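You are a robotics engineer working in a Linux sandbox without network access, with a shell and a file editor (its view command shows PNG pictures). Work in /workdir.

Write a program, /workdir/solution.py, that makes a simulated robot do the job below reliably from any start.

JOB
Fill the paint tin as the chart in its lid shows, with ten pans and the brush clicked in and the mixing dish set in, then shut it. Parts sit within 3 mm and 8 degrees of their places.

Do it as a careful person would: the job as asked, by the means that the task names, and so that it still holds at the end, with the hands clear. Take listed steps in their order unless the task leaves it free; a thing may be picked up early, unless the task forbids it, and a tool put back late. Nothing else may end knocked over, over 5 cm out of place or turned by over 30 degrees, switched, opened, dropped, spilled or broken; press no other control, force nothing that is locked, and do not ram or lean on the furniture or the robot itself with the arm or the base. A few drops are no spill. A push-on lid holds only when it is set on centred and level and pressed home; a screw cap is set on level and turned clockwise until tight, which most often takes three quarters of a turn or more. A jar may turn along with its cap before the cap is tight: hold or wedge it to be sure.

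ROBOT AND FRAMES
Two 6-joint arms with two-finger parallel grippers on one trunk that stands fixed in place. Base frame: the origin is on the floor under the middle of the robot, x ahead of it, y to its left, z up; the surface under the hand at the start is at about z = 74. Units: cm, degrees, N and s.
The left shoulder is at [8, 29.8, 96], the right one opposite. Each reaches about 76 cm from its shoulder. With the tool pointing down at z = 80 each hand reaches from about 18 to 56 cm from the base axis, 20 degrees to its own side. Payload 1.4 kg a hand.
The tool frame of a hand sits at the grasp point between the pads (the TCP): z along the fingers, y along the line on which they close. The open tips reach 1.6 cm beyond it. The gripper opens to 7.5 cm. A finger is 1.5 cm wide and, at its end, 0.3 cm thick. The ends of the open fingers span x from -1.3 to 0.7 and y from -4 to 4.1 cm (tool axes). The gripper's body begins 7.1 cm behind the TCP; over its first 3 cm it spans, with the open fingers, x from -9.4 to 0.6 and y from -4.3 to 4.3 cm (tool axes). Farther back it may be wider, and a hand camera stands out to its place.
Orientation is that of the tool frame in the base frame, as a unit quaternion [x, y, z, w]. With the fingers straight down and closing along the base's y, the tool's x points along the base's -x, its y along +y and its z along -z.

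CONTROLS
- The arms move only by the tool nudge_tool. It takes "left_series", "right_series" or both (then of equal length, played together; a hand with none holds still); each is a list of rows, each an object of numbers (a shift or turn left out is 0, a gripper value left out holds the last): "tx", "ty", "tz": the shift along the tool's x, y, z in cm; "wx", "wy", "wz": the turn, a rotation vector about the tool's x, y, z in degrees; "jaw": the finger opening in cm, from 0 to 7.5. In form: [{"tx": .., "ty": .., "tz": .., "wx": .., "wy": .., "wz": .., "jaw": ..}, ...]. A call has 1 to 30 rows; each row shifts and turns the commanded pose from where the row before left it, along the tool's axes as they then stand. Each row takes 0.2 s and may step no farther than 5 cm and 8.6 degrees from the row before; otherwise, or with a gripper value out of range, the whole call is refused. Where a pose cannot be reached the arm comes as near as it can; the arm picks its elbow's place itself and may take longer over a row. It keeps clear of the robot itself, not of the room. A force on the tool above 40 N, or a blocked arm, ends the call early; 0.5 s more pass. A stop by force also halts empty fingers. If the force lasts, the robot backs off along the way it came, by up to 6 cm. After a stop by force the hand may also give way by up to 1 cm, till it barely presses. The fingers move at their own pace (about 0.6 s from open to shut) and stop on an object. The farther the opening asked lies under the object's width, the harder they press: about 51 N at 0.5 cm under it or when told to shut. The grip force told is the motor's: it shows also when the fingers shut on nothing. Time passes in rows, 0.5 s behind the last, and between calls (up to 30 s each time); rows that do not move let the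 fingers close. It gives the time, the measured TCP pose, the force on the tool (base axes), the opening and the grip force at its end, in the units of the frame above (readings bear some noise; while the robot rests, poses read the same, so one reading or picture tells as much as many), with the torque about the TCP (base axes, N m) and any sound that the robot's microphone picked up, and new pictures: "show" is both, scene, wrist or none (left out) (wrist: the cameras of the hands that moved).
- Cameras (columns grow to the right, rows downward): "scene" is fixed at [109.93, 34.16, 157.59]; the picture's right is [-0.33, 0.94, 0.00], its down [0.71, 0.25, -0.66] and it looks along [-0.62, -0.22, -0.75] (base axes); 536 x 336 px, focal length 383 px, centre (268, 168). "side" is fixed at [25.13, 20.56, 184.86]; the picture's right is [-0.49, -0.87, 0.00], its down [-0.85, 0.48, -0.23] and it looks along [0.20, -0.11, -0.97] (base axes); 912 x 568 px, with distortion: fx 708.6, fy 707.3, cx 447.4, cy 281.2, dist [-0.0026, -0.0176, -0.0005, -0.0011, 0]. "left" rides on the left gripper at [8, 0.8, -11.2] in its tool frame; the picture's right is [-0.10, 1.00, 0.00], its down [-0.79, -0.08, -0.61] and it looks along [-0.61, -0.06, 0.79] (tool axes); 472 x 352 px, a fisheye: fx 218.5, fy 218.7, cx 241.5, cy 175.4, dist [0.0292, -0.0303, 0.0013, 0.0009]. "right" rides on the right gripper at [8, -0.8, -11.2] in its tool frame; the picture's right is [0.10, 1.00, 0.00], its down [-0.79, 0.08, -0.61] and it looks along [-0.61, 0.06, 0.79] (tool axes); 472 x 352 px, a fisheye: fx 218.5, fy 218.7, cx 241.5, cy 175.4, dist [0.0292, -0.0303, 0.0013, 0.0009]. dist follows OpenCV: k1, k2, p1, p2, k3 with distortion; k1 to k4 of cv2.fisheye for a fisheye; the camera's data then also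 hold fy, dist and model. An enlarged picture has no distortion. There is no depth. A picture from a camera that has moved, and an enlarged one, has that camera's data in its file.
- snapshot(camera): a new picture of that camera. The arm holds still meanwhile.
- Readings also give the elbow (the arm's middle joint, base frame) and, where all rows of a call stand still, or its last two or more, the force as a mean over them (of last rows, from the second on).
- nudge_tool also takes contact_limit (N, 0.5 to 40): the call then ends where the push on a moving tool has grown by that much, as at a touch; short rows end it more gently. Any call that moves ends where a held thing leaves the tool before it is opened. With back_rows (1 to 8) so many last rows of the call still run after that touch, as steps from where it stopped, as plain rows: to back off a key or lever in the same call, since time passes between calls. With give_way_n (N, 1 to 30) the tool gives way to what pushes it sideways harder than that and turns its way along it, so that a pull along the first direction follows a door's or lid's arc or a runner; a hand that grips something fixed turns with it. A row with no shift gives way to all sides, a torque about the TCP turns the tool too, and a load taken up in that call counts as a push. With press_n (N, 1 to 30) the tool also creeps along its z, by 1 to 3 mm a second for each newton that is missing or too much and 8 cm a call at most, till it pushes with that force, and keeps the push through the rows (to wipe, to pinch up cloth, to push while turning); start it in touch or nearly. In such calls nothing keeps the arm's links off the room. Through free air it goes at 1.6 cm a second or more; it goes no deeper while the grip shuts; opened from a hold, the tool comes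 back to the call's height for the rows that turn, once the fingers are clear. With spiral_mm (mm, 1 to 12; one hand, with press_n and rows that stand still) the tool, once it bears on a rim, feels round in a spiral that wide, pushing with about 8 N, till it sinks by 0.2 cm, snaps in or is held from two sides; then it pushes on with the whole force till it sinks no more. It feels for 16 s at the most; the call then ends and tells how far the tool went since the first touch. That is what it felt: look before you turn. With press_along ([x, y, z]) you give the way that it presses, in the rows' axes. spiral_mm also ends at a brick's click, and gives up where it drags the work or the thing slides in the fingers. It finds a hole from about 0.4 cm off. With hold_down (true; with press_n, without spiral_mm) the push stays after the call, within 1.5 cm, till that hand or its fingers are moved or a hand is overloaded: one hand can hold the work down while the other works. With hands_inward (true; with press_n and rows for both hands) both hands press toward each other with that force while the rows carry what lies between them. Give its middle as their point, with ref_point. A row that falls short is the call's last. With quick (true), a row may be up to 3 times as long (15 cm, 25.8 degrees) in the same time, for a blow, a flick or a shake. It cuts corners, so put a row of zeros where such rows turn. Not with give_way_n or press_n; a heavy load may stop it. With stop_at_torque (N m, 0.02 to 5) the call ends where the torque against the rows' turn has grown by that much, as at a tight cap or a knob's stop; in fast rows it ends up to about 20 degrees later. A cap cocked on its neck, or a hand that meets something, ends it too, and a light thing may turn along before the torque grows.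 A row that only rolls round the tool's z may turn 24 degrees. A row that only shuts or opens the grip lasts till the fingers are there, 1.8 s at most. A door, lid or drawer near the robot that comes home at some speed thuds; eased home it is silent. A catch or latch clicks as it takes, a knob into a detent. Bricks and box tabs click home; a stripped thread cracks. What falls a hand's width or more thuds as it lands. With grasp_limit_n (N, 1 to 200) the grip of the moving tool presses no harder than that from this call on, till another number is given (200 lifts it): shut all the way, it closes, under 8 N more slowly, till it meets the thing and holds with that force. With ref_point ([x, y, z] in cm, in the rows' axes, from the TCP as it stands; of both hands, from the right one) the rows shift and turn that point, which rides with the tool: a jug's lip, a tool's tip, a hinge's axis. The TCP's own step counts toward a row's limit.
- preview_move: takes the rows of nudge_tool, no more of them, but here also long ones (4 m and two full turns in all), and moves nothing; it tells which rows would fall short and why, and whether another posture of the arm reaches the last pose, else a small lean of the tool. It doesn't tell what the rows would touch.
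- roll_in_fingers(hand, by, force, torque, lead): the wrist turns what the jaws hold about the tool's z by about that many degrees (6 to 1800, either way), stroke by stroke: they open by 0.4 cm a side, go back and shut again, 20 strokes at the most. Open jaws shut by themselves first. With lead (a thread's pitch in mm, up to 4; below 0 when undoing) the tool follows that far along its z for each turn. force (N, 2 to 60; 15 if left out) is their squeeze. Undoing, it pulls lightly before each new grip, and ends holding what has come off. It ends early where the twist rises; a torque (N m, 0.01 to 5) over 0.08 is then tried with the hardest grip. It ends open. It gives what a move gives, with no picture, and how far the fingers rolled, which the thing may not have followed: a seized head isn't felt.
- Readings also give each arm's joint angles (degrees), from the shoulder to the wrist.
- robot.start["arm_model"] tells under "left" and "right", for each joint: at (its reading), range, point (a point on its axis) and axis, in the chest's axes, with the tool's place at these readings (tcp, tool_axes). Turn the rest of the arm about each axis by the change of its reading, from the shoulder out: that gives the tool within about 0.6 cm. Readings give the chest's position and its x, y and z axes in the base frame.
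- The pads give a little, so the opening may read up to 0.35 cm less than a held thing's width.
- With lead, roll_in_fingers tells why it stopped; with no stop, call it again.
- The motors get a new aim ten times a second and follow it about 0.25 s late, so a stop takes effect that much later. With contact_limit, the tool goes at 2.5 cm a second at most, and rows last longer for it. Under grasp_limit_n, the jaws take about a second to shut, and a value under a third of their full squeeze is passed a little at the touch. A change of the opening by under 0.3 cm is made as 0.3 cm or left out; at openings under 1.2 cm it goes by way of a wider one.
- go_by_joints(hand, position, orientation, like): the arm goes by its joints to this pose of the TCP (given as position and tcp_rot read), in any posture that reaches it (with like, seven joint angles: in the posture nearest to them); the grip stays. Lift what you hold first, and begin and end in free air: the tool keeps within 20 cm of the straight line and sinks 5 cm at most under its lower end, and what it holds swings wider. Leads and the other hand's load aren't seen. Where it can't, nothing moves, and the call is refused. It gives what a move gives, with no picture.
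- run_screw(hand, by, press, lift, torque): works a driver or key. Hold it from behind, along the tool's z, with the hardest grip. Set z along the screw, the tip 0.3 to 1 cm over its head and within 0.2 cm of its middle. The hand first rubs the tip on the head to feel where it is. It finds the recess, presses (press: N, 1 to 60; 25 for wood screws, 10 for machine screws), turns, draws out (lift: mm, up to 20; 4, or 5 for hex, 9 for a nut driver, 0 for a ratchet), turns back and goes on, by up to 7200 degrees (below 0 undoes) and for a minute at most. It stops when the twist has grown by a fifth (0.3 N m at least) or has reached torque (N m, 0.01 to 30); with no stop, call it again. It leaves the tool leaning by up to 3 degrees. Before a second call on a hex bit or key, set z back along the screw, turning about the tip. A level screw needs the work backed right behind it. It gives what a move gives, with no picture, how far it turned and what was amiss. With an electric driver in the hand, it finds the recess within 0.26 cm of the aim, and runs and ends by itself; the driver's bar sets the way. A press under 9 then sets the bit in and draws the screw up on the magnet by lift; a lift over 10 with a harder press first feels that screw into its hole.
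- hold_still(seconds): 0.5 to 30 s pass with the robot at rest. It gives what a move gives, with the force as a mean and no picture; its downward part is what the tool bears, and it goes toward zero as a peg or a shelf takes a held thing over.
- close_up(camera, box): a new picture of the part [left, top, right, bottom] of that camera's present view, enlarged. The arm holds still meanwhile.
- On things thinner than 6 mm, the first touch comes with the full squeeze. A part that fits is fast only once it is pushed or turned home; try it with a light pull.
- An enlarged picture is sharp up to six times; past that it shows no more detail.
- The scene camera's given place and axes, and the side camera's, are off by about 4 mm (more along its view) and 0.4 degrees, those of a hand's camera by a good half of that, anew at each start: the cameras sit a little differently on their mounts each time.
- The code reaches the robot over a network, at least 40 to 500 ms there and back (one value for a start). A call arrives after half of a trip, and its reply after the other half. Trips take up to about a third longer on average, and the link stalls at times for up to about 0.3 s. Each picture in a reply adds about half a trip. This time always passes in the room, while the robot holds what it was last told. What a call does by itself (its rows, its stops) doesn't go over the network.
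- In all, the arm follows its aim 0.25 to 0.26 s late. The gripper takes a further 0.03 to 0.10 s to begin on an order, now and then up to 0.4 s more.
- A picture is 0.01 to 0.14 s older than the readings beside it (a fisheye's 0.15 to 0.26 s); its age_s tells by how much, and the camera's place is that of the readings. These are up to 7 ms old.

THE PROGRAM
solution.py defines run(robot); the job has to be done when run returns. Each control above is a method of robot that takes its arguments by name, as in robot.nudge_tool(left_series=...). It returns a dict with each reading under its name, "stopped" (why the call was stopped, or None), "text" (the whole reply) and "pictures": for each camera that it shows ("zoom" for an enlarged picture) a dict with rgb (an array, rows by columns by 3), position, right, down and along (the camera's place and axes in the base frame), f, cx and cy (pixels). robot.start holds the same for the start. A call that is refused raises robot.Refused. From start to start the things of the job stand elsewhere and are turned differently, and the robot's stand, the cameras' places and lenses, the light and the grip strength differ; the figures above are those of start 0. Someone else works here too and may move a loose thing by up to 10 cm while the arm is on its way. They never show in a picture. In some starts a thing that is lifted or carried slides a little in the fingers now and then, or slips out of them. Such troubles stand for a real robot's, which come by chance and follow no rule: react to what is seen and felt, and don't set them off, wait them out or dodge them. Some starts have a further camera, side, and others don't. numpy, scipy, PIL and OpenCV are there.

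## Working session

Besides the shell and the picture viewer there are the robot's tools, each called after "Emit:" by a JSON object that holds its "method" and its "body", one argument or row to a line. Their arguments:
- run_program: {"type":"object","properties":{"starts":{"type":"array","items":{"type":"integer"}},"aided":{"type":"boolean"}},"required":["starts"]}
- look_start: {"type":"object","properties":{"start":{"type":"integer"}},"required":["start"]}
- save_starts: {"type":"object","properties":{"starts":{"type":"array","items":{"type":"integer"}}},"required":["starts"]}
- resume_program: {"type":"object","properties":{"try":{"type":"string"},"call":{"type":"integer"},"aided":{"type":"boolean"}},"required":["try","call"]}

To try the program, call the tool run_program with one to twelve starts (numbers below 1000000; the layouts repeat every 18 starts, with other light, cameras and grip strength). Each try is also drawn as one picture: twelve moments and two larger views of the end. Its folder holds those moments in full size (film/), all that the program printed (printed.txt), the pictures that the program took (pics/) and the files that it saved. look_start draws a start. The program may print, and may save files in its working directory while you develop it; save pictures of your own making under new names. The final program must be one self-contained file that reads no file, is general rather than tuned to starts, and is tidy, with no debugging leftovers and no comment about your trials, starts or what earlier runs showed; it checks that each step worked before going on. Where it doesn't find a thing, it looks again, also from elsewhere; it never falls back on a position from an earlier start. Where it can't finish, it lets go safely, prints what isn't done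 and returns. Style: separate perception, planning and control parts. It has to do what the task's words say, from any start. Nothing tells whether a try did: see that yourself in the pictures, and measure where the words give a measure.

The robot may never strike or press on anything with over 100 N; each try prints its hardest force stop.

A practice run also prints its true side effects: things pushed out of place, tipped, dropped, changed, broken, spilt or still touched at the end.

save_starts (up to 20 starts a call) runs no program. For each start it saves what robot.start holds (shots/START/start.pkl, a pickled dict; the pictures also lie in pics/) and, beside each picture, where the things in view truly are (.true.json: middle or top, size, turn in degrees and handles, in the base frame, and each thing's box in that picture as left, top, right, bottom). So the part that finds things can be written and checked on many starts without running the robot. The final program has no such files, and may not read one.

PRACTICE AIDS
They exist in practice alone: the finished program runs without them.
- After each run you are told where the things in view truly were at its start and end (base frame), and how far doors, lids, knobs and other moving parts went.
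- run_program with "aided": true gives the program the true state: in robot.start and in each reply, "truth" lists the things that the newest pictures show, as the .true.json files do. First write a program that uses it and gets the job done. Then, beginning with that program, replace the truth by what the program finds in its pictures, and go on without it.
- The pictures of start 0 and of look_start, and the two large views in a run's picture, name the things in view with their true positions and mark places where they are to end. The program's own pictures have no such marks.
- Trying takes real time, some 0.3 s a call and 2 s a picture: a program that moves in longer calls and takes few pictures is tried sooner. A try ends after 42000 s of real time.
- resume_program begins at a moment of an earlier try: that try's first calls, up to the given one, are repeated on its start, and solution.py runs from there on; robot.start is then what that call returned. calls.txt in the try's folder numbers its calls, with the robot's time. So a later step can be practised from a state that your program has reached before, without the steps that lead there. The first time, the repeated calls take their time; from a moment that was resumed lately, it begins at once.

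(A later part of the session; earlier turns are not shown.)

```bash
cd /workdir && cat src/q_parts.py
```

```text
# =============================================================================
# Control: taking a part, seating it, putting it down
# =============================================================================

# Heights over the seat at which a pan meets the ribs, the brush meets its clips, and the brush rests in them.
ON_RIBS, AT_CLIPS, IN_CLIPS = 0.35, 0.3, 0.05
BRUSH_OVER_REST = 0.47


def best_hand(hands, scene, part):
    return min(hands, key=lambda hand: plan_grasp(hand.kin, scene, within_reach(hand.kin, scene, part))[0])


def hover_over(hand, scene, part):
    """Look at a part from above its best grasp. Gives the part, the grasp and whether it is direct; or None."""
    cost, grasp, _ = plan_grasp(hand.kin, scene, within_reach(hand.kin, scene, part))
    for _ in range(4):
        scene.forget(part)
        if not np.isfinite(cost):
            break
        planned = within_reach(hand.kin, scene, part).pose @ grasp.tool
        if not hand.go(shift(z=HOVER) @ planned, scene.fence, jaw=grasp.opening):
            scene.failures.append(planned)
        view = hand.zoom(part.position, 4.0 + part.half[1])
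        seen = [other for other in find_parts(view, part.position) if other.apart(part.position) < 9.0]
        same = [other for other in seen if other.name == part.name
                or (part.name == "blank" or other.name == "blank" and not part.upright)
                and other.apart(part.position) < 2.5]
        found = min(same, key=lambda other: other.apart(part.position), default=None) or refit_lying(view, part)
        dbg('hover', part.name, [(p.name, p.share) for p in seen], found and step_between(part.pose, found.pose))
        scene.absorb(seen)
        if found is None or not same and part.half is PAN_HALF and paint_name(view, found.pose) != part.name:
            scene.failures.append(planned)
            break
        part = found
        scene.forget(part)
        scene.loose.append(part)
        if scene.on_tin(part.position, 4.0):
            see_tin(hand, scene)
        cost, grasp, onward = plan_grasp(hand.kin, scene, within_reach(hand.kin, scene, part), near=hand.tool)
        dbg('plan', cost, grasp.tilt, grasp.lean, grasp.width, onward)
        gap = step_between(hand.tool, shift(z=HOVER) @ part.pose @ grasp.tool)
        if np.isfinite(hand.kin.strain(part.pose @ grasp.tool)) and length(gap[:3]) < 4.0 and length(gap[3:]) < 16.0:
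            return part, grasp, onward
    return None


def approach(hand, part, grasp):
    """Bring the open fingers round a part. Gives the part as last seen; None if they do not get there."""
    hand.land(shift(z=1.2) @ part.pose @ grasp.tool, 1.5, jaw=grasp.opening)
    for looks in range(5):
        part = refit_lying(hand.zoom(part.position, 1.8 + part.half[1]), part)
        dbg('take', part and (part.share, grasp.miss(part, hand.tool), step_between(part.pose @ grasp.tool, hand.tool)))
        if part is None or grasp.miss(part, hand.tool) < 1.1 + 0.25 * looks:
            return part
        if looks > 1 and grasp.miss(part, hand.tool) > 3.5:
            break
        for landings in range(7):
            if not hand.land(part.pose @ grasp.tool, 1.8) or grasp.miss(part, hand.tool) < 0.8 + 0.1 * landings:
                break
    return None


def close_on_brush(hand, grasp):
    """Shut the fingers by steps while they bear on the brush's rest, so that a leaning hand sinks as they close.

    Gives the height of the brush's axis, as this touch tells it.
    """
    for jaw in (grasp.width + 0.6, grasp.width + 0.3):
        hand.grip(jaw)
        hand.feel_down(1.0)
        dbg('closing', hand.jaw, hand.tool[:3, 3])
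    hand.grip(0.0, grasp_limit_n=5)
    dbg('closing', hand.jaw, hand.tool[:3, 3])
    return apply(hand.tool, finger_points(grasp.width, (0.0,)))[:, 2].min() + BRUSH_OVER_REST


def approach_brush(hand, part, grasp):
    """Lower the fingers astride the brush onto what it lies on, and close them lightly. Gives the brush, or None."""
    def zoom():
        return hand.zoom(part.position, 1.5 + part.half[1])

    def miss():
        return grasp.miss(part, hand.sunk_to(part.pose @ grasp.tool))

    def height():
        return (hand.tool - part.pose @ grasp.tool)[2, 3]

    for looks in range(6):
        for _ in range(4 if looks else 1):
            if not hand.aim(part.pose @ grasp.tool, 1.3 if looks else 2.0, jaw=grasp.opening):
                return None
            if miss() < 0.5 + 0.1 * looks:
                break
        part = refit_lying(zoom(), part)
        dbg('aim', part and (part.share, miss(), part.position))
        if part is None:
            return None
        if looks and miss() < 0.7 + 0.1 * looks:
            hand.sink(height())
            hand.feel_down(2.0)
            view = zoom()
            part = refit_lying(view, part)
            dbg('astride', part and (part.share, (hand.tool - part.pose @ grasp.tool)[:3, 3], miss(), hand.force))
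            if part is None:
                return None
            if height() < 0.4 and miss() < 2.0:
                rise = np.clip(close_on_brush(hand, grasp) - part.position[2], -0.7, 0.5)
                dbg('rise', rise)
                return refit_brush_at_height(view, part.slid(view.position, rise)) or part
            hand.relax()
            hand.sink(-1.5)
    return None


def lifts_tin(hand, scene, held):
    """Pull lightly at a part that is held in the tin. If the tin comes along, it is set back."""
    def height():
        see_tin(hand, scene, held)
        return np.array([hand.tool[2, 3], apply(inverse(scene.tin), hand.tool[:3, 3])[2]])

    before = height()
    hand.sink(-1.6)
    risen, freed = height() - before
    dbg('pull', risen, freed)
    if risen < 0.7 or freed > 0.25 * risen:
        return False
    hand.feel_down(6.0)
    return True


def take(hand, scene, part, grasp):
    """Close the fingers on a part and lift it. Gives the part in the tool's frame, or None."""
    part, held = (approach_brush if part.name == "brush" else approach)(hand, part, grasp), None
    if part is not None:
        tool = hand.tool
        hand.grip(0.0, grasp_limit_n=FULL_GRIP)
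        held = in_fingers(part, hand.tool if part.name == "brush" else tool)
        dbg('gripped', hand.jaw, hand.squeeze)
        if not grasp.width - 0.45 < hand.jaw < grasp.opening - 0.4:
            held = None
        elif scene.on_tin(part.position, 0.0) and lifts_tin(hand, scene, held):
            held = None
            if scene.in_seat(part):
                scene.seat(part.name)
        if held is None:
            hand.grip(grasp.opening)
    hand.sink(-1.0)
    hand.rise(HOVER - 1.0)
    return held


def see_held(hand, held, anew=False):
    """The held part as it now sits in the fingers; None if it is not to be made out."""
    view = hand.zoom(apply(hand.tool, held.position), 1.2 + held.half[1])
    part = refit_held(view, held.at(hand.tool @ held.pose), anew)
    dbg('held', part and (part.share, step_between(hand.tool @ held.pose, part.pose)))
    return part and part.at(inverse(hand.tool) @ part.pose)


def seat_error(scene, seat, held, tool):
    """How far a held part is from its seat, along the tin's axes; the worse of its two ends."""
    ends = np.array([[0, 1, 0], [0, -1, 0]]) * min(held.half[1], 2.0)
    errors = apply(inverse(scene.tin) @ tool @ held.pose, ends) - apply(seat, ends)
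    if held.name == "brush":
        errors *= [0.9, 0.7, 1.0]
    return np.abs(errors[:, :2]).max(), errors[:, 2].mean()


def dodge_after(scene, seat, held, tool, dodge):
    """How far along its row to aim a pan beside its seat: the more, the oftener it lands on its neighbour."""
    x, _, z = apply(inverse(scene.tin) @ tool, held.position) - seat[:3, 3]
    return np.clip(dodge - 0.07 * np.sign(x), -0.2, 0.2) if held.name in scene.chart and z > 0.85 else dodge / 2


def line_up(hand, scene, seat, held, anew):
    """Hover so that lowering the shoulder alone brings the held part onto a seat.

    Gives the part as it was last seen in the fingers, and whether it is lined up.
    """
    entry = shift(z=AT_CLIPS if held.name == "brush" else ON_RIBS) @ seat

    def miss():
        return seat_error(scene, entry, held, hand.sunk_to(scene.tin @ entry @ inverse(held.pose)))[0]

    for landings in range(22):
        if not hand.aim(scene.tin @ entry @ inverse(held.pose), 1.2 if landings else 1.6) or hand.clicked:
            break
        allowed = 0.05 + 0.004 * landings
        dbg('line up', miss())
        if landings % 7 == 0 or miss() < allowed:
            held = see_held(hand, held, anew and landings == 0) if hand.holding else None
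            if held is None or not see_tin(hand, scene, held):
                break
            if miss() < allowed + 0.015:
                return held, True
    return held, False


def press_home(hand, scene, point, most):
    """Push into the tin ever harder, until a click is heard."""
    for force in range(6, most + 1, 5):
        if hand.clicked or not hand.press(-scene.tin[:3, 2], apply(hand.tool, point), force):
            break
        dbg('press', force, hand.force, hand.clicked)


def hover_over_seat(hand, scene, held):
    """Bring a held part over its seat, wherever the tin has got to. Gives the seat, or None."""
    for moves in range(4):
        cost, seat = plan_seat(hand.kin, scene, held.name, inverse(held.pose))
        above = shift(z=HOVER - 1.0) @ scene.tin @ seat @ inverse(held.pose)
        gap = step_between(hand.tool, above)
        if not np.isfinite(cost) or not hand.holding:
            break
        if moves and length(gap[:3]) < 3.5 and length(gap[3:]) < 16.0:
            return seat
        hand.go(above, scene.fence)
        if not see_tin(hand, scene, held):
            hand.go(look_out(hand, scene.tin[:3, 3]), scene.fence)
            if not see_tin(hand, scene, held):
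                break
    return None


def sink_to_seat(hand, scene, seat, held, allowed):
    """Lower a lined-up part. Gives the part in the fingers, and whether it seems to have found its way in."""
    hand.sink(seat_error(scene, seat, held, hand.tool)[1] + (0.7 if held.name == "brush" else 0.3))
    see_tin(hand, scene, held)
    aside, height = seat_error(scene, seat, held, hand.tool)
    if held.name == "brush" and height < 0.48:
        dbg('on clips', aside, height)
        resting = held.at(hand.tool @ held.pose).slid((hand.tool @ hand.mount)[:3, 3], IN_CLIPS - height)
        held = held.at(inverse(hand.tool) @ resting.pose)
        aside, height = seat_error(scene, seat, held, hand.tool)
    dbg('sunk', aside, height, hand.force, hand.clicked)
    return held, aside < allowed and height < 0.3 or aside < 0.1 and (held.name != "dish" or height < 0.4)


def seat_part(hand, scene, held):
    """Bring a held part into its seat and let go. Gives whether it clicked; None if it is not in."""
    seat = hover_over_seat(hand, scene, held)
    hand.clicked, dodge = False, 0.0
    for attempt in range(7):
        if seat is None:
            break
        held, lined_up = line_up(hand, scene, shift(x=dodge) @ seat, held, attempt % 3 == 2)
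        if held is None:
            break
        held, entered = sink_to_seat(hand, scene, seat, held, 0.16 + 0.03 * attempt) if lined_up else (held, False)
        if entered:
            press_home(hand, scene, held.position, 6 if held.name == "dish" else 26)
        elif not hand.clicked:
            dodge = dodge_after(scene, seat, held, hand.tool, dodge) if lined_up else dodge
            dbg('dodge', dodge)
            hand.relax()
            hand.clicked = lifts_tin(hand, scene, held)
        if entered or hand.clicked:
            hand.let_go(0.45 if held.name == "brush" else 0.6)
            return hand.clicked
        if not lined_up:
            seat = hover_over_seat(hand, scene, held) if attempt < 2 else None
    return None


def see_seated(hand, scene, name):
    """How a part that is seen in its seat is shifted and turned from it; None if it is not seen there."""
    seat = scene.tin @ scene.seats[name]
    part = Part(name, seat @ shift(z=0.08))
    part = refit_seated(hand.zoom(part.position, 1.8 + part.half[1]), part)
    error = None if part is None else step_between(seat, part.pose)
    dbg('seated', name, part and (part.share, error))
    near = error is not None and np.abs(error[:2]).max() < (0.8 if name == "dish" else 0.45) and abs(error[5]) < 7.0
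    return error if near else None


def poke(hands, scene, point, see, tolerance):
    """Press on a point of the tin with the shut fingertips. see(hand) measures the tin anew.

    Gives whether a click was heard.
    """
    index, poses = plan_poke([hand.kin for hand in hands], scene, [[point + UP * HOVER, point]])
    hand = hands[index]
    hand.go(scene.tin @ poses[0], scene.fence, jaw=0.0)
    hand.clicked = False
    seen_from_above = see(hand)
    for _ in range(10):
        if not hand.aim(scene.tin @ poses[1], 0.9) or not (see(hand) or seen_from_above):
            break
        miss = length((inverse(scene.tin) @ hand.sunk_to(scene.tin @ poses[1]) - poses[1])[:2, 3])
        dbg('poke', miss)
        if miss < tolerance:
            hand.feel_down(2.5)
            press_home(hand, scene, [0, 0, TIP_Z], 41)
            hand.relax()
            break
    hand.rise(HOVER)
    return hand.clicked


def click_in(hands, scene, name):
    """Press from above on a part that lies in its seat, until it clicks. Gives whether it did."""
    part = Part(name, scene.seats[name])
    for offset in (-0.9, -2.4, 0.6) if name == "brush" else (0.0, 0.0):
        point = apply(part.pose, [0, offset, 0]) + UP * (part.half[2] + 0.15)
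        if poke(hands, scene, point, lambda hand: see_tin(hand, scene), 0.2 if name == "brush" else 0.3):
            return True
    return False


def settle(hands, hand, scene, name, clicked):
    """See to a part that was let go in its seat: it counts as seated, or else as loose where it lies.

    The dish does not click; it is in if it lies level and square, and so on none of its ribs.
    """
    error = see_seated(hand, scene, name) if see_tin(hand, scene) else None
    place = scene.tin @ shift(z=ON_RIBS) @ scene.seats[name]
    if name != "dish":
        home = clicked or error is not None and click_in(hands, scene, name)
    elif error is not None:
        scene.misses[name] += 1
        home = length(error[3:]) < 1.5 + 0.5 * scene.misses[name]
    else:
        home = not search_near(hand, scene, name, place[:3, 3]) or scene.in_seat(scene.get(name))
    dbg('DONE', name, error is not None, home)
    if home:
        scene.seat(name)
    elif scene.get(name) is None:
        scene.lost_at[name] = place[:3, 3]
        scene.loose.append(Part(name, scene.tin @ shift(z=ON_RIBS) @ scene.seats[name]))


def set_down(hand, scene, held, holds):
    """Put a held part down on a bare place from where it can be taken better."""
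    seen = []
    for lie, hold in plan_set_downs(hand.kin, [hand.kin, hand.partner.kin], scene, held.name, holds):
        beside = [shift(z=HOVER) @ lie @ hold @ shift(-1.5, side * held.half[1]) for side in (-1.2, 1.2)]
        hand.go(hand.kin.drawn_in(min(beside, key=hand.kin.strain), EASY_BEND), scene.fence)
        view = hand.look()
        cover_solid(view, apply(hand.tool, held.corners), 0.4)
        seen.append((clutter(view, held.at(lie)), lie, hold))
        dbg('clutter', seen[-1][0], lie[:3, 3])
        if seen[-1][0] < 0.3 or not hand.holding:
            break
    _, lie, hold = min(seen, key=lambda option: option[0])
    hand.go(shift(z=HOVER) @ lie @ hold, scene.fence)
    if not hand.holding:
        return
    hand.land(shift(z=-3.0) @ hand.command, 1.2)
    hand.feel_down(5.0)
    place = hand.tool @ inverse(hold)
    dbg('set down', place[:3, 3], hand.force)
    hand.let_go(1.6)
    scene.loose.append(held.at(place))


def place_part(hands, scene, part, name):
    """One attempt to bring the part that is wanted, or one that may be it, to its seat or nearer to it."""
    hand = best_hand(hands, scene, part)
    plan = hover_over(hand, scene, part)
    if plan is None:
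        search_near(hand, scene, part.name, part.position)
        return
    part, grasp, direct = plan
    if part.name not in (name, "blank"):
        return
    held = take(hand, scene, part, grasp)
    if held is None:
        scene.failures.append(part.pose @ grasp.tool)
        return
    scene.forget(part)
    scene.searches[part.name] = 0
    if part.name == "brush" and scene.rest is None:
        scene.rest = part.position
    clicked = seat_part(hand, scene, held) if direct else None
    if clicked is not None:
        settle(hands, hand, scene, part.name, clicked)
        return
    scene.misses[hand.kin, part.name] += direct
    if hand.holding:
        hand.rise(2.0)
        set_down(hand, scene, held, [inverse(held.pose)] if part.upright else righting_holds(grasp))
    if scene.get(part.name) is None:
        scene.lost_at[part.name] = hand.tool[:3, 3]
        search_near(hand, scene, part.name, hand.tool[:3, 3])
```

```bash
cd /workdir && cat src/r_lid.py src/w_run.py src/j_lid.py
```

```text
# =============================================================================
# Control: shutting the lid
# =============================================================================

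PINCH_OPENING, PIVOT_FORCE = 1.8, 6
CATCH = np.array([0.0, -4.6, LID_TOP])
LID_TRIES = {"open": 10, "standing": 5, "down": 4}


def open_lid(scene):
    return scene.tin @ lid_frame(scene.raised)


def pinch_wall(hand, scene, pinch):
    """Take the lid or the base by its wall. False if that fails, or if the tin has moved meanwhile."""
    def tray():
        return open_lid(scene) if pinch[1, 3] > TIN_HALF[1] else scene.tin

    planned = tray() @ pinch
    hand.go(shift(z=HOVER) @ planned, scene.fence, jaw=PINCH_OPENING)
    if not see_tin(hand, scene) or length((tray() @ pinch - planned)[:2, 3]) > 4.5:
        return False
    for height in (1.3,) + (0.03,) * 9:
        if not hand.land(shift(z=height) @ tray() @ pinch, 1.8) or not see_tin(hand, scene):
            break
        error = (inverse(tray()) @ hand.tool - pinch)[:3, 3]
        dbg('pinch', error)
        if error[2] < 0.1 and length(error[:2]) < 0.45:
            hand.grip(0.0)
            dbg('pinched', hand.jaw)
            if hand.jaw < 0.6:
                return True
            hand.grip(PINCH_OPENING)
    hand.rise(HOVER)
    return False


def move_tin(hands, scene, judge):
    """Draw the tin by its wall to where judge(scene) gives a lower cost."""
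    if not look_round_tin(hands, scene):
        return
    plan = plan_drag([hand.kin for hand in hands], scene, judge)
    dbg('drag', plan and (plan[0], plan[1][:3, 3], step_between(scene.tin, plan[2])))
    if plan is None:
        return
    hand, pinch, goal = hands[plan[0]], plan[1], plan[2]
    if pinch_wall(hand, scene, pinch):
        grip = inverse(scene.tin) @ hand.tool
        start = shift(z=0.4) @ scene.tin
        swing = turn([0, 0, wrap(heading(goal[:3, 0]) - heading(start[:3, 0]))])
        end = pose(swing @ start[:3, :3], [*goal[:2, 3], start[2, 3]])
        hand.follow([m @ grip for m in [start] + line_between(start, end, 0.6, 3.0)])
        hand.sink(0.6)
        scene.tin = hand.tool @ inverse(grip)
        hand.let_go(1.4)
        see_tin(hand, scene)


def stand_lid_up(hand, scene, swing):
    """Swing the lid up by its wall and let go of it."""
    if not pinch_wall(hand, scene, swing.pinches[0]):
        return
    see_tin(hand, scene)
    offset = pose(position=(inverse(open_lid(scene)) @ hand.tool - swing.pinches[0])[:3, 3])
    path = [scene.tin @ lid_frame(max(angle, scene.raised)) @ offset @ pinch
            for angle, pinch in zip(swing.angles, swing.pinches)]
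    held = hand.follow(path[1:swing.firm])
    dbg('firm', step_between(path[swing.firm - 1], hand.tool), hand.jaw, hand.force, LIDNOW(hand))
    if held and swing.pivot:
        hand.grip(0.0, grasp_limit_n=PIVOT_FORCE)
        hand.follow(path[swing.firm:])
        dbg('swung', step_between(path[-1], hand.tool), hand.jaw, hand.force, LIDNOW(hand))
    hand.grip(PINCH_OPENING, grasp_limit_n=FULL_GRIP)
    away = 2.2 * (scene.tin @ lid_frame(swing.angles[-1] - 15))[:3, 2]
    hand.follow(line_between(hand.tool, pose(position=away) @ hand.tool, 0.7))
    hand.rise(scene.tin[2, 3] + 19.0 - hand.tool[2, 3])
    dbg('left lid', LIDNOW(hand))


def push_lid_over(hands, scene):
    """Tip the standing lid onto the base with the shut fingers. Gives whether its catch clicked."""
    index, poses = plan_poke([hand.kin for hand in hands], scene, [push_path(x) for x in (0.0, -3.0, 3.0)])
    hand, path = hands[index], scene.tin @ poses
    hand.go(path[0], scene.fence, jaw=0.0)
    hand.clicked = False
    hand.follow([m for a, b in zip(path, path[1:]) for m in line_between(a, b, 1.0)])
    dbg('pushed', hand.force, LIDNOW(hand))
    hand.rise(HOVER + 5.0)
    return hand.clicked


def see_shut_tin(hand, scene, enlarged=False):
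    """Measure the shut tin from where the hand is. False if it is not in sight."""
    view = hand.zoom(apply(scene.tin, [0, 0, LID_TOP]), 17.0) if enlarged else hand.look()
    fit = find_shut_tin(view, scene.tin)
    dbg('see shut', fit and (fit.share, fit.count, step_between(scene.tin, fit.pose)))
    if fit is not None:
        scene.tin = fit.pose
    return fit is not None


def lid_state(hands, scene, just_raised):
    """Look whether the lid lies "open" or "down" on the base; if neither is seen, it is "standing".

    A lid that was just raised does not count as down: from behind it shows the same label.
    """
    for hand in itertools.islice(glances(hands, scene), 1 if just_raised else 3):
        if not just_raised and see_shut_tin(hand, scene, True):
            return "down"
        if see_tin(hand, scene):
            return "open"
    return "standing"


def raise_lid(hands, scene, allowed_cost):
    """Stand the lid up in the best way, after drawing the tin to a better place if that way is too hard."""
    kins = [hand.kin for hand in hands]
    for limit in (allowed_cost, 2 * SWING_COST):
        if plan_swing(kins, scene)[0] > limit:
            move_tin(hands, scene, lambda scene: plan_swing(kins, scene)[0])
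    cost, index, swing = plan_swing(kins, scene)
    dbg('swing', cost, index, swing.pinches[0][:3, 3], swing.pivot, swing.angles[-1])
    if np.isfinite(cost):
        stand_lid_up(hands[index], scene, swing)
        scene.failures.append(scene.tin @ swing.poses[0])
        scene.misses["pivot"] += swing.pivot > 0


def shut_lid(hands, scene):
    """Stand the lid up, tip it over and press it home. Gives whether it was heard and seen to shut."""
    tries, state, latched = collections.Counter(), None, False
    while True:
        state = lid_state(hands, scene, state == "open")
        dbg('LID', state, latched)
        tries[state] += 1
        if state == "down" and latched or tries[state] > LID_TRIES[state]:
            return state == "down" and latched
        if state == "open":
            raise_lid(hands, scene, SWING_COST if tries[state] % 3 else 0.0)
        elif state == "standing":
            latched = push_lid_over(hands, scene)
        else:
            latched = poke(hands, scene, CATCH, lambda hand: see_shut_tin(hand, scene), 0.5)
# =============================================================================
# The job
# =============================================================================


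def search_round_tin(hands, scene, name):
    look_round_tin(hands, scene)
    if scene.get(name) is None:
        search_near(nearest_hand(hands, scene.tin[:3, 3]), scene, name, scene.tin[:3, 3])


def look_closer(hands, scene, name):
    """Read the paint of the loose pans from close by, the spare ones first, until one has this name."""
    pans = [part for part in scene.loose if part.name in PAINTS and name in scene.chart]
    names = [part.name for part in pans] + list(scene.seated)
    for part in sorted(pans, key=lambda part: part.name in scene.chart and names.count(part.name) == 1):
        hand = best_hand(hands, scene, part)
        if hover_over(hand, scene, part) is None and scene.get(name) is None:
            search_near(hand, scene, part.name, part.position)
        if scene.get(name) is not None:
            break


def find_part(hands, scene, name, or_stand_in=False):
    """The part of this name, sought ever more widely if it is not known; or None."""
    while scene.get(name) is None:
        made = scene.searches[name]
        stand_in = scene.stand_in(name, 12.0 if made < 3 else np.inf) if or_stand_in else None
        if stand_in is not None or made == 2 + len(SURVEYS):
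            return stand_in
        scene.searches[name] += 1
        dbg('SEARCH', name, made)
        if made < 2:
            (search_round_tin, look_closer)[made](hands, scene, name)
        else:
            survey_parts(hands, scene, SURVEYS[made - 2], lambda: scene.get(name) is not None)
    return scene.get(name)


def fill_seat(hands, scene, name):
    """Keep at one part until it is in its seat, or is nowhere to be found."""
    kins = [hand.kin for hand in hands]
    for _ in range(10):
        part = None if name in scene.seated else find_part(hands, scene, name, True)
        if part is None:
            return
        dbg('PART', name, _, part.name, part.position)
        if seating_cost(kins, scene, name) > DRAG_COST:
            move_tin(hands, scene, lambda scene: filling_cost(kins, scene))
        place_part(hands, scene, part, name)


def check_seats(hands, scene):
    """Look over the filled tin. Parts that turn up elsewhere lose their seats; gives those seen nowhere."""
    doubtful = sorted(scene.seated)
    for hand in glances(hands, scene):
        if see_tin(hand, scene):
            doubtful = [name for name in doubtful if see_seated(hand, scene, name) is None]
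        dbg('CHECK', doubtful)
        if not doubtful:
            break
    unseen = []
    for name in doubtful:
        scene.seated.remove(name)
        part = find_part(hands, scene, name)
        if part is None or scene.in_seat(part):
            scene.seat(name)
            unseen += [name] * (part is None)
    return unseen


def guarded(step, hands, *arguments):
    """Run a step. If a move is refused or a measurement breaks down, let go and give None."""
    try:
        return step(hands, *arguments)
    except Exception as trouble:
        dbg('TROUBLE', traceback.format_exc())
        print(f"The step {step.__name__} was broken off: {trouble}")
        for hand in hands:
            hand.free()
        return None


def take_stock(hands, scene):
    """Find the tin, its chart and the parts. False if there is nothing to work on."""
    for hand in reversed(hands):
        hand.calibrate()
    if not survey_tin(hands, scene):
        return False
    for survey in SURVEYS:
        survey_parts(hands, scene, survey, lambda: not scene.missing())
        if len(scene.missing()) <= 2:
            break
    if len(scene.missing()) == len(scene.seats):
        return False
    scene.set_fence()
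    dbg('MISSING', scene.missing(), scene.fence)
    return True


def do_job(hands, scene):
    """Gives a list of what is not done."""
    if not any(guarded(take_stock, hands, scene) for _ in range(2)):
        return ["the open tin and its parts were not found"]
    for _ in range(3):
        for name in scene.seats:
            guarded(fill_seat, hands, scene, name)
        unseen = guarded(check_seats, hands, scene) or []
        undone = [f"{name} is not in its place" for name in scene.seats if name not in scene.seated]
        dbg('FILLED', undone, unseen)
        if not undone:
            break
    else:
        return undone + ["the lid is left open"]
    if not any(guarded(shut_lid, hands, scene) for _ in range(2)):
        undone.append("the lid was not heard and seen to shut")
    return undone + [f"{name} was put in, but was not seen there in the end" for name in unseen]


def run(robot):
    hands, scene = make_hands(robot), Scene()
    undone = do_job(hands, scene)
    for hand in hands:
        hand.park(scene.fence)
    print("Not done: " + "; ".join(undone) + "." if undone else "The tin is filled and shut.")
# =============================================================================
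# Planning: how to swing the lid over, and how to press with the fingertips
# =============================================================================

SIDE_WALL, FAR_WALL = 8.75, 17.55
SWING_COST = 9.0


class Swing:
    """A way to stand the lid up by a wall. Over the last degrees the wall may pivot in the fingers."""

    def __init__(self, hold, tilt, pivot, end):
        self.pivot = pivot
        self.angles = np.linspace(0, end, 21)
        tilts = tilt + np.maximum(self.angles - (end - pivot), 0.0)
        self.firm = int(np.sum(tilts == tilt))
        self.pinches = hold @ np.array([grasp_tool(t, 0, 0.3, 0.0) for t in tilts])
        self.poses = np.array([lid_frame(angle) for angle in self.angles]) @ self.pinches
        self.cost = (tilt / 35) ** 2 + (pivot / 10) ** 2 + 2.0 * (pivot > 0) + (1 + pivot / 10) * ((100 - end) / 6) ** 2


@functools.cache
def all_swings():
    swings = []
    for end in (90, 100):
        for x, y in itertools.product((-SIDE_WALL, SIDE_WALL), (11.0, 13.5)):
            swings += [Swing(shift(x, y, LID_FLOOR) @ spin(z=-90), tilt, pivot, end)
                       for tilt in (5, 15, 25, 35, 45) for pivot in range(0, 81 - tilt, 10)]
            swings += [Swing(shift(x, y, LID_FLOOR) @ spin(z=90), tilt, 0, end) for tilt in range(-35, 6, 10)]
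        swings += [Swing(shift(x, FAR_WALL, LID_FLOOR) @ spin(z=yaw), tilt, 0, end)
                   for x in (-4.5, 0.0, 4.5) for yaw in (0, 180) for tilt in range(-25, 46, 10)]
    return [swing for swing in swings if carried(swing.poses, HAND_POINTS)[..., 2].min() > 2.0]


def plan_swing(kins, scene):
    """The cost of the best way to stand the lid up, the arm's index and the swing."""
    swings = all_swings()
    tools = scene.tin @ np.array([swing.poses for swing in swings])
    costs = np.array([kin.strain(tools).max(-1) + pose_cost(kin, tools[:, 0])
                      + (np.abs(np.diff(kin.solve(tools), axis=1)).max((1, 2)) / 12) ** 4 for kin in kins])
    costs += (beyond_fence(scene.fence, tools).max(-1) / 2.0) ** 2
    costs += [swing.cost + 6.0 * scene.misses["pivot"] * (swing.pivot > 0) for swing in swings]
    corners = carried(scene.tin @ lid_frame(15.0), np.array([[x, FAR_WALL, 0.0] for x in (-SIDE_WALL, 0.0, SIDE_WALL)]))
    costs += 3.0 * max(2.5 - kins[0].off_plate(corners).min(), 0.0) ** 2
    for failed in scene.failures:
        near = np.linalg.norm(tools[:, 0, :3, 3] - failed[:3, 3], axis=1) < 2.0
        costs += near * np.maximum(4.0 - 6.0 * unlikeness(failed, tools[:, 0]), 0.0)
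    index, best = np.unravel_index(np.argmin(costs), costs.shape)
    return costs[index, best], index, swings[best]


def push_path(x):
    """Where the fingertips go, in the tin's frame, to push the standing lid over from behind."""
    arc = [apply(lid_frame(angle), [x, 15.0, -0.35]) for angle in range(90, 173, 9)]
    return np.array([[x, y, z] for y, z in ((10.0, 16.5), (14.0, 15.0), (14.0, 10.4), (11.0, 10.4))] + arc)


def plan_poke(kins, scene, paths):
    """The arm's index and the tool's poses that best lead the shut fingertips along one of the paths.

    A path lists points in the tin's frame; so are the poses given.
    """
    yaws, tilts = np.array(list(itertools.product(range(0, 360, 15), range(-24, 43, 6)))).T
    holds = np.array([spin(z=yaw) @ grasp_tool(tilt, 0, 0.0, 0.0) for yaw, tilt in zip(yaws, tilts)])
    poses = np.array([[shift(*point) for point in path] for path in paths])[:, None] @ holds[:, None]
    tools = scene.tin @ poses
    costs = np.array([(kin.strain(tools) + (kin.solve(tools)[..., 5] / 70) ** 2).mean(-1) for kin in kins])
    costs += (beyond_fence(scene.fence, tools).max(-1) / 2.0) ** 2 + (tilts / 14) ** 2
    index, path, hold = np.unravel_index(np.argmin(costs), costs.shape)
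    return index, poses[path, hold]


def footprint(tin):
    """Points all over the open tin."""
    return apply(tin @ shift(y=TIN_HALF[1]), face_points(TIN_HALF[0], 2 * TIN_HALF[1], 0.0))


def crowding(scene, tin):
    """A cost for what lies in the way of the tin, if it is drawn to this pose."""
    points = np.concatenate([footprint(m) for m in line_between(scene.tin, tin, 1.5)])
    things = [(part.position, 2.2 + part.half[1]) for part in scene.loose if part.name != "blank"]
    things += [] if scene.rest is None else [(scene.rest, 6.5)]
    cost = sum(max(room - np.linalg.norm((points - place)[:, :2], axis=1).min(), 0.0) for place, room in things)
    before, after = (scene.fence[1] - footprint(m) @ scene.fence[0] for m in (scene.tin, tin))
    cost += max(after.max() - max(before.max(), 42.0), 0.0) + max(min(before.min(), 2.0) - after.min(), 0.0)
    return 12.0 * cost


def plan_drag(kins, scene, judge):
    """How to draw the tin to where judge(scene) gives a lower cost; None if there is no such way.

    Gives the arm's index, the tool's pose on a wall in the tin's frame, and the tin's new pose.
    """
    holds = [shift(x, y, z) @ spin(z=yaw) for x in (-4.5, 4.5) for yaw in (0, 180)
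             for y, z in ((-5.75, 0.55), (FAR_WALL, LID_FLOOR))]
    holds += [shift(x, 12.0, LID_FLOOR) @ spin(z=yaw) for x in (-SIDE_WALL, SIDE_WALL) for yaw in (-90, 90)]
    pinches = np.array([hold @ grasp_tool(tilt, 0, 0.3, 0.0) for hold in holds for tilt in TILTS])
    effort = np.tile(np.square(TILTS) / 600.0, len(holds)) + 2.0 * (pinches[:, 1, 3] > 5.9)
    middle = pose(position=apply(scene.tin, [0, 5.9, 0]))
    best, plan = judge(scene), None
    for x, y, yaw in itertools.product((0, -4.5, 4.5, -9, 9), (0, -4.5, 4.5, -9, 9), (0, -28, 28, -56, 56)):
        goal = shift(x, y) @ middle @ spin(z=yaw) @ inverse(middle) @ scene.tin
        tools = np.array([scene.tin] + line_between(scene.tin, goal, 5.0, 20.0))[:, None] @ pinches
        costs = np.array([pose_cost(kin, tools, scene.fence).max(0) for kin in kins]) + effort
        cost = costs.min() + crowding(scene, goal) + (x * x + y * y) / 10.0 + yaw * yaw / 300.0
        if cost < best:
            cost += judge(scene.with_tin(goal))
            index, pinch = np.unravel_index(np.argmin(costs), costs.shape)
            if cost < best and (x or y or yaw):
                best, plan = cost, (index, pinches[pinch], goal)
    return plan
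```

```bash
cd /workdir && cat src/e_parts.py src/f_refit.py
```

```text
# =============================================================================
# Perception: finding the parts and telling their colours
# =============================================================================

# Each paint's colour as a share of the white beside it.
PAINTS = {"yellow": (1.0, 0.85, 0.14), "orange": (1.0, 0.55, 0.14), "red": (0.86, 0.12, 0.17),
          "pink": (0.98, 0.46, 0.73), "purple": (0.5, 0.23, 0.71), "blue": (0.18, 0.36, 0.8),
          "teal": (0.08, 0.69, 0.72), "green": (0.26, 0.66, 0.15), "brown": (0.54, 0.3, 0.12),
          "black": (0.13, 0.13, 0.14), "grey": (0.62, 0.65, 0.68), "white": (1.0, 1.0, 0.98)}
GLARES = np.linspace(0.0, 0.75, 16)[:, None] ** 2
GAINS = np.linspace(-1.2, 0.6, 61)


class Part:
    """A part as last seen. A pan whose paint is not in sight has the name "blank"."""

    def __init__(self, name, part_pose, share=1.0, half=None):
        self.name, self.pose, self.share = name, part_pose, share
        self.half = {"dish": DISH_HALF, "brush": BRUSH_HALF}.get(name, PAN_HALF) if half is None else half

    @property
    def position(self):
        return self.pose[:3, 3]

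    @property
    def corners(self):
        return apply(self.pose, box_corners(self.half))

    @property
    def upright(self):
        return self.pose[2, 2] > 0.62

    def at(self, part_pose):
        return Part(self.name, part_pose, self.share, self.half)

    def slid(self, eye, rise):
        """The part, moved along the line of sight from an eye until it is higher by so much."""
        ray = self.position - eye
        return self.at(pose(position=ray * rise / ray[2]) @ self.pose)

    def apart(self, place):
        """The level distance of the part's middle from a place."""
        return length((self.position - place)[:2])

    def distance(self, points):
        """How far points are from the part's box."""
        outside = np.abs(apply(inverse(self.pose), points)) - self.half
        return np.linalg.norm(np.maximum(outside, 0.0), axis=-1)


def colour_costs(colour, white):
    """How badly each paint explains a colour beside a white, allowing for shade, glare and overexposure."""
    excess = np.interp(white.min(), (238.0, 252.0), (0.0, 1.0))
    costs = []
    for paint in PAINTS.values():
        options = np.sqrt((1.0 - GLARES) * np.square(paint) + GLARES)[:, None] * np.exp(GAINS)[:, None]
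        misses = np.linalg.norm(np.minimum(options, 255.0 / white) - colour / white, axis=-1)
        shades = np.where(GAINS < 0.0, GAINS / 0.2, np.maximum(GAINS - 0.25 * excess, 0.0) / 0.1)
        costs.append(np.min((misses / 0.06) ** 2 + shades ** 2 + 2.5 * np.log1p(GLARES / 0.08)))
    return np.array(costs)


def face_points(half_x, half_y, z):
    x, y = np.meshgrid(np.linspace(-half_x, half_x, 5), np.linspace(-half_y, half_y, 7))
    return np.column_stack([x.ravel(), y.ravel(), np.full(x.size, z)])


def lighter_half(colours):
    return np.maximum(colours[np.argsort(colours.sum(1))[len(colours) // 2:]].mean(0), 1.0)


def paint_name(view, pan):
    """The name of the paint in a pan at this pose."""
    paint = np.median(view.colours(view.project(apply(pan, face_points(0.55, 1.1, 0.47)))), 0)
    rim = np.concatenate([np.linspace(a, b, 8) for a, b, _ in rectangle_sides([0, 0, 0.5], 0.9, 1.45, 0.2)])
    white = lighter_half(view.colours(view.project(apply(pan, rim))))
    return list(PAINTS)[int(np.argmin(colour_costs(paint, white)))]


def chart_costs(view, fit):
    """For each of CELLS, how badly each paint explains its patch in the lid; None if out of sight."""
    costs = []
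    for x, y in CELLS:
        patch = fit.pose @ lid_frame(fit.extra[0]) @ shift(x, LID_Y + y, CHART_Z)
        inside = apply(patch, face_points(0.55, 1.2, 0.0))
        beside = np.concatenate([apply(patch, face_points(0.6, 0.05, 0.0) + [0, end, 0]) for end in (-2.0, 2.0)])
        seen = view.in_sight(inside), view.in_sight(beside)
        if min(seen[0].mean(), seen[1].mean()) < 0.4:
            costs.append(None)
            continue
        colours, whites = (view.colours(view.project(points[keep])) for points, keep in zip((inside, beside), seen))
        costs.append(colour_costs(np.median(colours, 0), lighter_half(whites)))
    return costs


def read_chart(view, fit):
    """The paint that the chart shows for each of CELLS; None if that is unclear."""
    costs = chart_costs(view, fit)
    if fit.share < 0.85 or fit.count < 270 or any(cost is None for cost in costs):
        return None
    cells, paints = linear_sum_assignment(costs)
    return [list(PAINTS)[i] for i in paints] if np.array(costs)[cells, paints].max() < 18 else None


def shows_chart(view, fit, chart, least):
    """Whether most patches in sight, and at least so many, have the colours that they should have at this fit."""
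    if chart is None:
        return True
    agree = [list(PAINTS)[int(cost.argmin())] == name
             for name, cost in zip(chart, chart_costs(view, fit)) if cost is not None]
    return sum(agree) >= max(0.5 * len(agree), least)


def paint_outlines(view, scale):
    """Corners of four-sided patches, as large as a pan's paint, that a white rim encloses."""
    white = cv2.GaussianBlur(view.rgb.min(axis=2), (0, 0), 0.7).astype(np.float32)
    size = int(0.8 * scale) | 1
    white /= cv2.blur(cv2.dilate(white, np.ones((size, size))), (size, size)) + 1.0
    rgb = cv2.GaussianBlur(view.rgb, (0, 0), 0.7).astype(np.float32)
    greyness = rgb.min(axis=2) / (rgb.max(axis=2) + 15.0)
    masks = [white < level for level in (0.35, 0.45, 0.55, 0.65, 0.73, 0.8, 0.87)]
    masks += [greyness < level for level in (0.35, 0.5, 0.65)]
    found = []
    for mask in masks:
        for contour in cv2.findContours(mask.astype(np.uint8), cv2.RETR_LIST, cv2.CHAIN_APPROX_SIMPLE)[0]:
            area = -cv2.contourArea(contour, oriented=True)
            if not 0.6 < area / scale ** 2 < 9.0:
                continue
            hull = cv2.convexHull(contour)
            if area < 0.88 * cv2.contourArea(hull) or len(hull) < 4:
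                continue
            corners = cv2.approxPolyN(hull, 4).reshape(-1, 2).astype(np.float32)
            if (area > 0.88 * cv2.contourArea(corners) and view.shows(corners).all()
                    and all(length(corners.mean(0) - c.mean(0)) > 0.1 * scale for c in found)):
                found.append(corners)
    return found


def poses_from_outline(view, corners):
    """The poses of a pan that put its paint's corners at these pixels."""
    rays = view.rays(corners)
    ahead = unit(rays.mean(0))
    across = unit(np.cross(view.pose[:3, 1], ahead))
    camera = pose(np.column_stack([across, np.cross(ahead, across), ahead]), view.position)
    rays = rays @ camera[:3, :3]
    flat = rays[:, :2] / rays[:, 2:]
    if cv2.contourArea(flat.astype(np.float32), oriented=True) > 0:
        flat = flat[::-1]
    model = np.array([[1, 1, 0], [-1, 1, 0], [-1, -1, 0], [1, -1, 0]]) * np.r_[PAINT_HALF, 0]
    poses = []
    for first in (0, 1):
        _, turns, shifts, _ = cv2.solvePnPGeneric(model, np.roll(flat, first, 0), np.eye(3), None,
                                                  flags=cv2.SOLVEPNP_IPPE)
        poses += [camera @ pose(cv2.Rodrigues(r)[0], t.ravel()) @ shift(z=-PAN_HALF[2])
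                  for r, t in zip(turns, shifts) if np.isfinite(r).all()]
    return poses


def fit_block(view, model, guess, reaches=(0.15, 0.1, 0.06, 0.04, 0.03)):
    return fit_edges([(view, model)], guess, [1, 1, 1, 15, 15, 15], reaches)


def at_height(view, part_pose, height):
    """Whether a part's distance suits a part that lies at about this height."""
    return abs(part_pose[2, 3] - height) < 1.0 + 0.09 * length(part_pose[:3, 3] - view.position)


def find_pans(view, near):
    """The pans whose paint shows in an enlarged picture of the surroundings of a point."""
    parts = []
    for corners in paint_outlines(view, view.scale_at(near)):
        guesses = [guess for guess in poses_from_outline(view, corners)
                   if abs(guess[2, 3] - near[2]) < 0.25 * length(near - view.position)]
        guesses += [pose(position=0.08 * (view.position - guess[:3, 3])) @ guess for guess in guesses]
        fits = [fit_block(view, pan_edges, guess) for guess in guesses]
        parts += [Part(paint_name(view, fit.pose), fit.pose, fit.share + 0.1 * (fit.pose[2, 2] - 1))
                  for fit in fits if fit.count > 60 and at_height(view, fit.pose, near[2])]
    return best_apart([part for part in parts if part.share > 0.55])


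def best_apart(parts):
    """Of parts that claim the same place, the ones that fit best."""
    kept = []
    for part in sorted(parts, key=lambda part: -part.share):
        if all(part.apart(other.position) > (4.0 if part.name == other.name != "blank" else 1.4) for other in kept):
            kept.append(part)
    return kept


def patches(view, mask, height, least):
    """Middle, yaw of the short side and sizes of the patches of a mask, laid on a level plane."""
    found = []
    for contour in cv2.findContours(mask.astype(np.uint8), cv2.RETR_EXTERNAL, cv2.CHAIN_APPROX_SIMPLE)[0]:
        points = view.onto_plane(contour[:, 0], shift(z=height))[:, :2].astype(np.float32)
        if len(points) > 3 and cv2.contourArea(points) > least:
            middle, (a, b), yaw = cv2.minAreaRect(points)
            found.append((np.r_[middle, height], yaw if a < b else yaw + 90, min(a, b), max(a, b)))
    return found


def white_patches(view, near):
    white = cv2.GaussianBlur(view.rgb.min(axis=2), (0, 0), 1.5).astype(np.float32)
    ground, top = np.median(white[view.cover == 0]), np.percentile(white, 99.8)
    masks = [cv2.morphologyEx((white > ground + level * (top - ground)).astype(np.uint8), cv2.MORPH_OPEN,
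                              np.ones((5, 5))) for level in (0.3, 0.6)]
    return [patch for mask in masks for patch in patches(view, mask, near[2] + 0.3, 1.2)]


COARSE = (0.7, 0.5, 0.35, 0.2, 0.1, 0.06, 0.04)


def dish_sights(view, dish):
    """The view for the dish's border, and with its light tones spread out for the wells that show."""
    top = np.percentile(view.sample(view.whiteness, view.project(apply(dish, face_points(1.3, 4.0, 0.55)))), 85)
    light = view.in_channel((view.whiteness / max(top, 0.05) - 0.55) / 0.5)
    shown = view.burnt(view.project(apply(dish, WELL_EDGES.points))) < 0.7
    return [(view, dish_edges), (light, lambda eye, _: WELL_EDGES.only(shown))]


def fit_dish(view, guess, spread=(1, 1, 1, 5, 5, 10), reaches=COARSE):
    border = fit_edges([(view, dish_edges)], guess, spread, reaches[:-2])
    return fit_edges(dish_sights(view, border.pose), border.pose, spread, (0.2, 0.12, 0.08, 0.05))


def find_dish(view, near):
    """The dish, as a list of one or none."""
    fits = [fit_dish(view, pose(turn([0, 0, yaw]), middle - 0.3 * UP))
            for middle, yaw, short, long in white_patches(view, near) if 7.0 < long < 11.0 and 2.0 < short < 5.5]
    return best_apart([Part("dish", fit.pose, fit.share) for fit in fits
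                       if fit.share > 0.6 and fit.count > 62 and at_height(view, fit.pose, near[2])])[:1]


LIES = [spin(x=180), spin(y=90), spin(y=-90), spin(x=90), spin(x=-90)]


def find_toppled(view, near, known):
    """Pans that lie on a side or face down, among the white patches of a picture."""
    parts = []
    for middle, yaw, _, long in white_patches(view, near):
        if long > 5.0 or any(part.distance(middle) < 0.7 for part in known):
            continue
        for lie, angle in itertools.product(LIES, (0, 90)):
            guess = pose(turn([0, 0, yaw + angle]), middle - 0.3 * UP) @ lie
            facing = unit(apply(inverse(guess), view.position))[2] > 0.2
            fit = fit_edges([(view, pan_edges if facing else pan_outline)], guess,
                            [0.7, 0.7, 0.7, 6, 6, 6], COARSE[1:])
            if fit.share > 0.7 and fit.count > 25 and at_height(view, fit.pose, near[2]):
                parts.append(Part(paint_name(view, fit.pose) if facing else "blank", fit.pose, fit.share))
    return best_apart(parts)


def brush_sights(view):
    """The view measured by the handle's red, the ferrule's gold and the hair's brown, each with its edges."""
    r, g, b = np.moveaxis(view.rgb.astype(np.float32), 2, 0)
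    red = (r - 2.2 * g + 0.8 * np.minimum(b, g)) / (r + 20) / 0.6
    gold = (g - 0.5 * r - 0.8 * b) / (g + 30) / 0.25 + 0.3
    brown = 1.0 - b / (np.percentile(b, 85) + 10.0)
    return [(view.in_channel(red), handle_edges), (view.in_channel(gold), ferrule_edges),
            (view.in_channel(gold).uncovered(), ferrule_ends), (view.in_channel(brown), hair_edges)]


def fit_brush(sights, guess, spread, reaches):
    return fit_edges(sights, guess, [*np.multiply(spread, [1, 1, 1, 1, 0.001, 1]), 0.05, 0.05], reaches, [0.0, 0.0])


def shows_ferrule(sights, brush):
    """Whether the handle's red gives way to gold where this pose of the brush has its ferrule."""
    red, gold = sights[0][0], sights[1][0]
    points = apply(brush, [[x, y, 0.0] for x in (-0.2, 0.0, 0.2) for y in np.linspace(2.1, 3.2, 8)])
    pixels = red.project(points)[red.in_sight(points)]
    return (len(pixels) > 7 and np.median(red.sample(red.whiteness, pixels)) < 0.4
            and np.percentile(gold.sample(gold.whiteness, pixels), 65) > 0.5)


def find_brush(view, near):
    """The brush, as a list of one or none."""
    sights = brush_sights(view)
    size = int(0.35 * view.scale_at(near)) | 1
    red = cv2.morphologyEx((sights[0][0].whiteness > 0.5).astype(np.uint8), cv2.MORPH_CLOSE, np.ones((size, size)))
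    parts = []
    for middle, yaw, short, long in patches(view, red, near[2] + 0.4, 1.5):
        if 2.2 * short < long < 10.0 and short < 1.8:
            for flip, back in itertools.product((0, 180), (1.85 - long / 2, long / 2 - 5.2)):
                guess = pose(turn([0, 0, yaw + flip]), middle) @ shift(y=-back)
                fit = fit_brush(sights, guess, [1.5, 1.5, 1.5, 3, 3, 8], (1.2, 0.9) + COARSE)
                if fit.share > 0.6 and shows_ferrule(sights, fit.pose) and at_height(view, fit.pose, near[2] + 0.4):
                    parts.append(Part("brush", fit.pose, fit.share))
    return sorted(parts, key=lambda part: -part.share)[:1]


def find_parts(view, near):
    """All the parts in an enlarged picture of the surroundings of a point."""
    parts = find_dish(view, near) + find_brush(view, near)
    parts += [pan for pan in find_pans(view, near) if all(part.distance(pan.position) > 0.3 for part in parts)]
    return parts + find_toppled(view, near, parts)


def find_spots(view):
    """Places on the table where something small stands out from its ground, the plainest first."""
    cell, span = 0.3, 45.0
    plane = shift(*view.position[:2], LYING_Z)
    image, seen = view.plan_view(plane, (-span, span), (-span, span), cell)
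    lab = cv2.cvtColor(image, cv2.COLOR_RGB2LAB)
    ground = cv2.medianBlur(lab, 27).astype(np.float32)
    change = lab - ground
    change[..., 0] *= np.where(change[..., 0] > 0, 0.6, 0.3)
    strength = cv2.GaussianBlur(np.linalg.norm(change, axis=2), (0, 0), 1.5)
    grain = cv2.medianBlur(np.minimum(10 * strength, 255).astype(np.uint8), 35) / 10
    strength *= cv2.erode(seen.astype(np.uint8), np.ones((5, 5))) / (1.5 + grain)
    peaks = (strength == cv2.dilate(strength, np.ones((13, 13)))) & (strength > 1.5)
    rows, columns = np.nonzero(peaks)
    order = np.argsort(-strength[peaks])
    places = np.column_stack([columns * cell - span, rows * cell - span, 0 * rows])[order]
    return list(zip(apply(plane, places), strength[peaks][order]))


def clutter(view, part):
    """How sharply the ground's colour changes round a part's place. Soft shadows count for little."""
    x, y, _ = part.half + [1.8, 1.3, 0.0]
    image, seen = view.plan_view(part.pose, (-x, x), (-y, y), 0.15)
    tones = np.log(cv2.medianBlur(image, 5) + np.float32(20.0))
    change = cv2.morphologyEx(tones, cv2.MORPH_GRADIENT, np.ones((3, 3))).max(axis=2)
    inner = cv2.erode(seen.astype(np.uint8), np.ones((7, 7))) > 0
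    return float(change[inner].max()) if inner.mean() > 0.25 else np.inf
# =============================================================================
# Perception: measuring a known part anew, where it lies or in the fingers
# =============================================================================

FINE = (0.15, 0.1, 0.06, 0.04, 0.03)


def fit_part(view, part, spread, reaches):
    """The fit of a part's edges, starting from where the part is taken to be."""
    if part.name == "dish":
        return fit_dish(view, part.pose, spread, reaches)
    if part.name == "brush":
        return fit_brush(brush_sights(view), part.pose, spread, reaches)
    facing = part.name != "blank" and unit(apply(inverse(part.pose), view.position))[2] > 0.1
    return fit_edges([(view, pan_edges if facing else pan_outline)], part.pose, spread, reaches)


def fit_held_pan(view, part, spread, reaches):
    shade = view.in_channel(((view.rgb.min(axis=2) + 8.0) / 255) ** 0.65)
    return fit_edges([(view, near_paint_edges), (shade, far_rim_edges)], part.pose, spread, reaches)


def fit_paint(view, part, spread, reaches):
    return fit_edges([(view, paint_edges)], part.pose, spread, reaches)


def refit_part(view, part, starts, spread, enough, fitter=fit_part):
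    """The part as a view shows it, searched from a few starting poses; None if none fits."""
    best = None
    for start in starts:
        for reaches in (FINE, (0.5, 0.35, 0.25) + FINE):
            fit = fitter(view, part.at(part.pose @ start), spread, reaches)
            if fit.count > 25 and (best is None or fit.share > best.share):
                best = fit
        if best is not None and best.share > enough + 0.25:
            break
    return Part(part.name, best.pose, best.share) if best is not None and best.share > enough else None


def refit_lying(view, part):
    starts = [shift()] + [shift(*(0.6 * sign * axis)) for axis in np.eye(3) for sign in (-1, 1)]
    return refit_part(view, part, starts, [1, 1, 1, 2 if part.name == "brush" else 4, 4, 5], 0.47)


def refit_brush_at_height(view, part):
    """The brush, where touch has told its height; one picture alone tells that badly."""
    return refit_part(view, part, [shift()], [0.15, 0.4, 1e-3, 2.5, 1, 1.5], 0.6)


def refit_held_brush(view, part):
    """The brush at its known depth in the fingers, unless another depth fits clearly better."""
    still = refit_brush_at_height(view, part)
    if still is not None and still.share > 0.85:
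        return still
    others = [refit_brush_at_height(view, part.slid(view.position, rise)) for rise in (-0.9, -0.6, -0.3, 0.3, 0.6)]
    best = max(filter(None, others), key=lambda other: other.share, default=None)
    return best if still is None or best is not None and best.share > still.share + 0.1 else still


def refit_slid(view, part):
    """The dish or the brush, wherever it has slid to between the pads."""
    starts = [shift(y=y) @ spin(x=pitch) for y, pitch in ((0, 0), (0, 8), (0, -8), (0.8, 0), (-0.8, 0))]
    return refit_part(view, part, starts, [0.1, 0.8, 0.4, 8, 1.5, 1.5], 0.45)


def refit_held(view, part, anew):
    """A held part; it may have slid along the pads or turned about the line on which they close.

    It is best known from before, so its pose stays for as long as it fits.
    """
    if part.name == "brush":
        return refit_held_brush(view, part) or refit_slid(view, part)
    if part.name == "dish":
        still, slid = refit_part(view, part, [shift()], [0.05, 0.1, 1e-3, 0.5, 0.3, 1], 0.38), refit_slid(view, part)
        return slid if still is None or slid is not None and slid.share > still.share + 0.16 * (not anew) else still
    bare = view.uncovered()
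    still = fit_edges([(bare, near_paint_edges)], part.pose, [1e-3, 0.2, 1e-3, 0.2, 1e-2, 0.5], (0.2, 0.15, 0.1, 0.08))
    if still.share > 0.8 and not anew:
        return Part(part.name, still.pose, still.share)
    starts = [shift(), shift(z=-0.3), spin(y=15), spin(y=-15), shift(x=0.4), shift(x=-0.4), shift(z=-0.6)]
    return refit_part(bare, part, starts, [0.4, 0.1, 0.4, 1, 12, 1], 0.68, fit_held_pan)


def refit_seated(view, part):
    """A part in the tin, taken to lie at about its seat's height."""
    starts = [shift(x, y) for x, y in ((0, 0), (0.4, 0), (-0.4, 0), (0, 0.4), (0, -0.4))]
    if part.name in ("dish", "brush"):
        return refit_part(view, part, starts, [0.5, 0.5, 0.02, 2, 2, 4], 0.4)
    found = refit_part(view, part, starts, [0.5, 0.5, 0.02, 2, 8, 4], 0.5, fit_paint)
    return found if found is not None and paint_name(view, found.pose) == part.name else None


def fit_fingers(view, tool, jaw):
    """Where the fingers are in a hand camera's picture, as a pose of the tool."""
    sights = [(view.uncovered(), lambda eye, _: finger_edges(jaw, eye))]
    starts = [shift()] + [shift(x, y) for x in (-0.4, 0.0, 0.4) for y in (-0.35, 0.0, 0.35)]
    return max((fit_edges(sights, tool @ start, [0.3, 0.3, 0.3, 0.01, 0.01, 0.01], (0.35, 0.25) + FINE[:-1])
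                for start in starts), key=lambda fit: fit.share)
```

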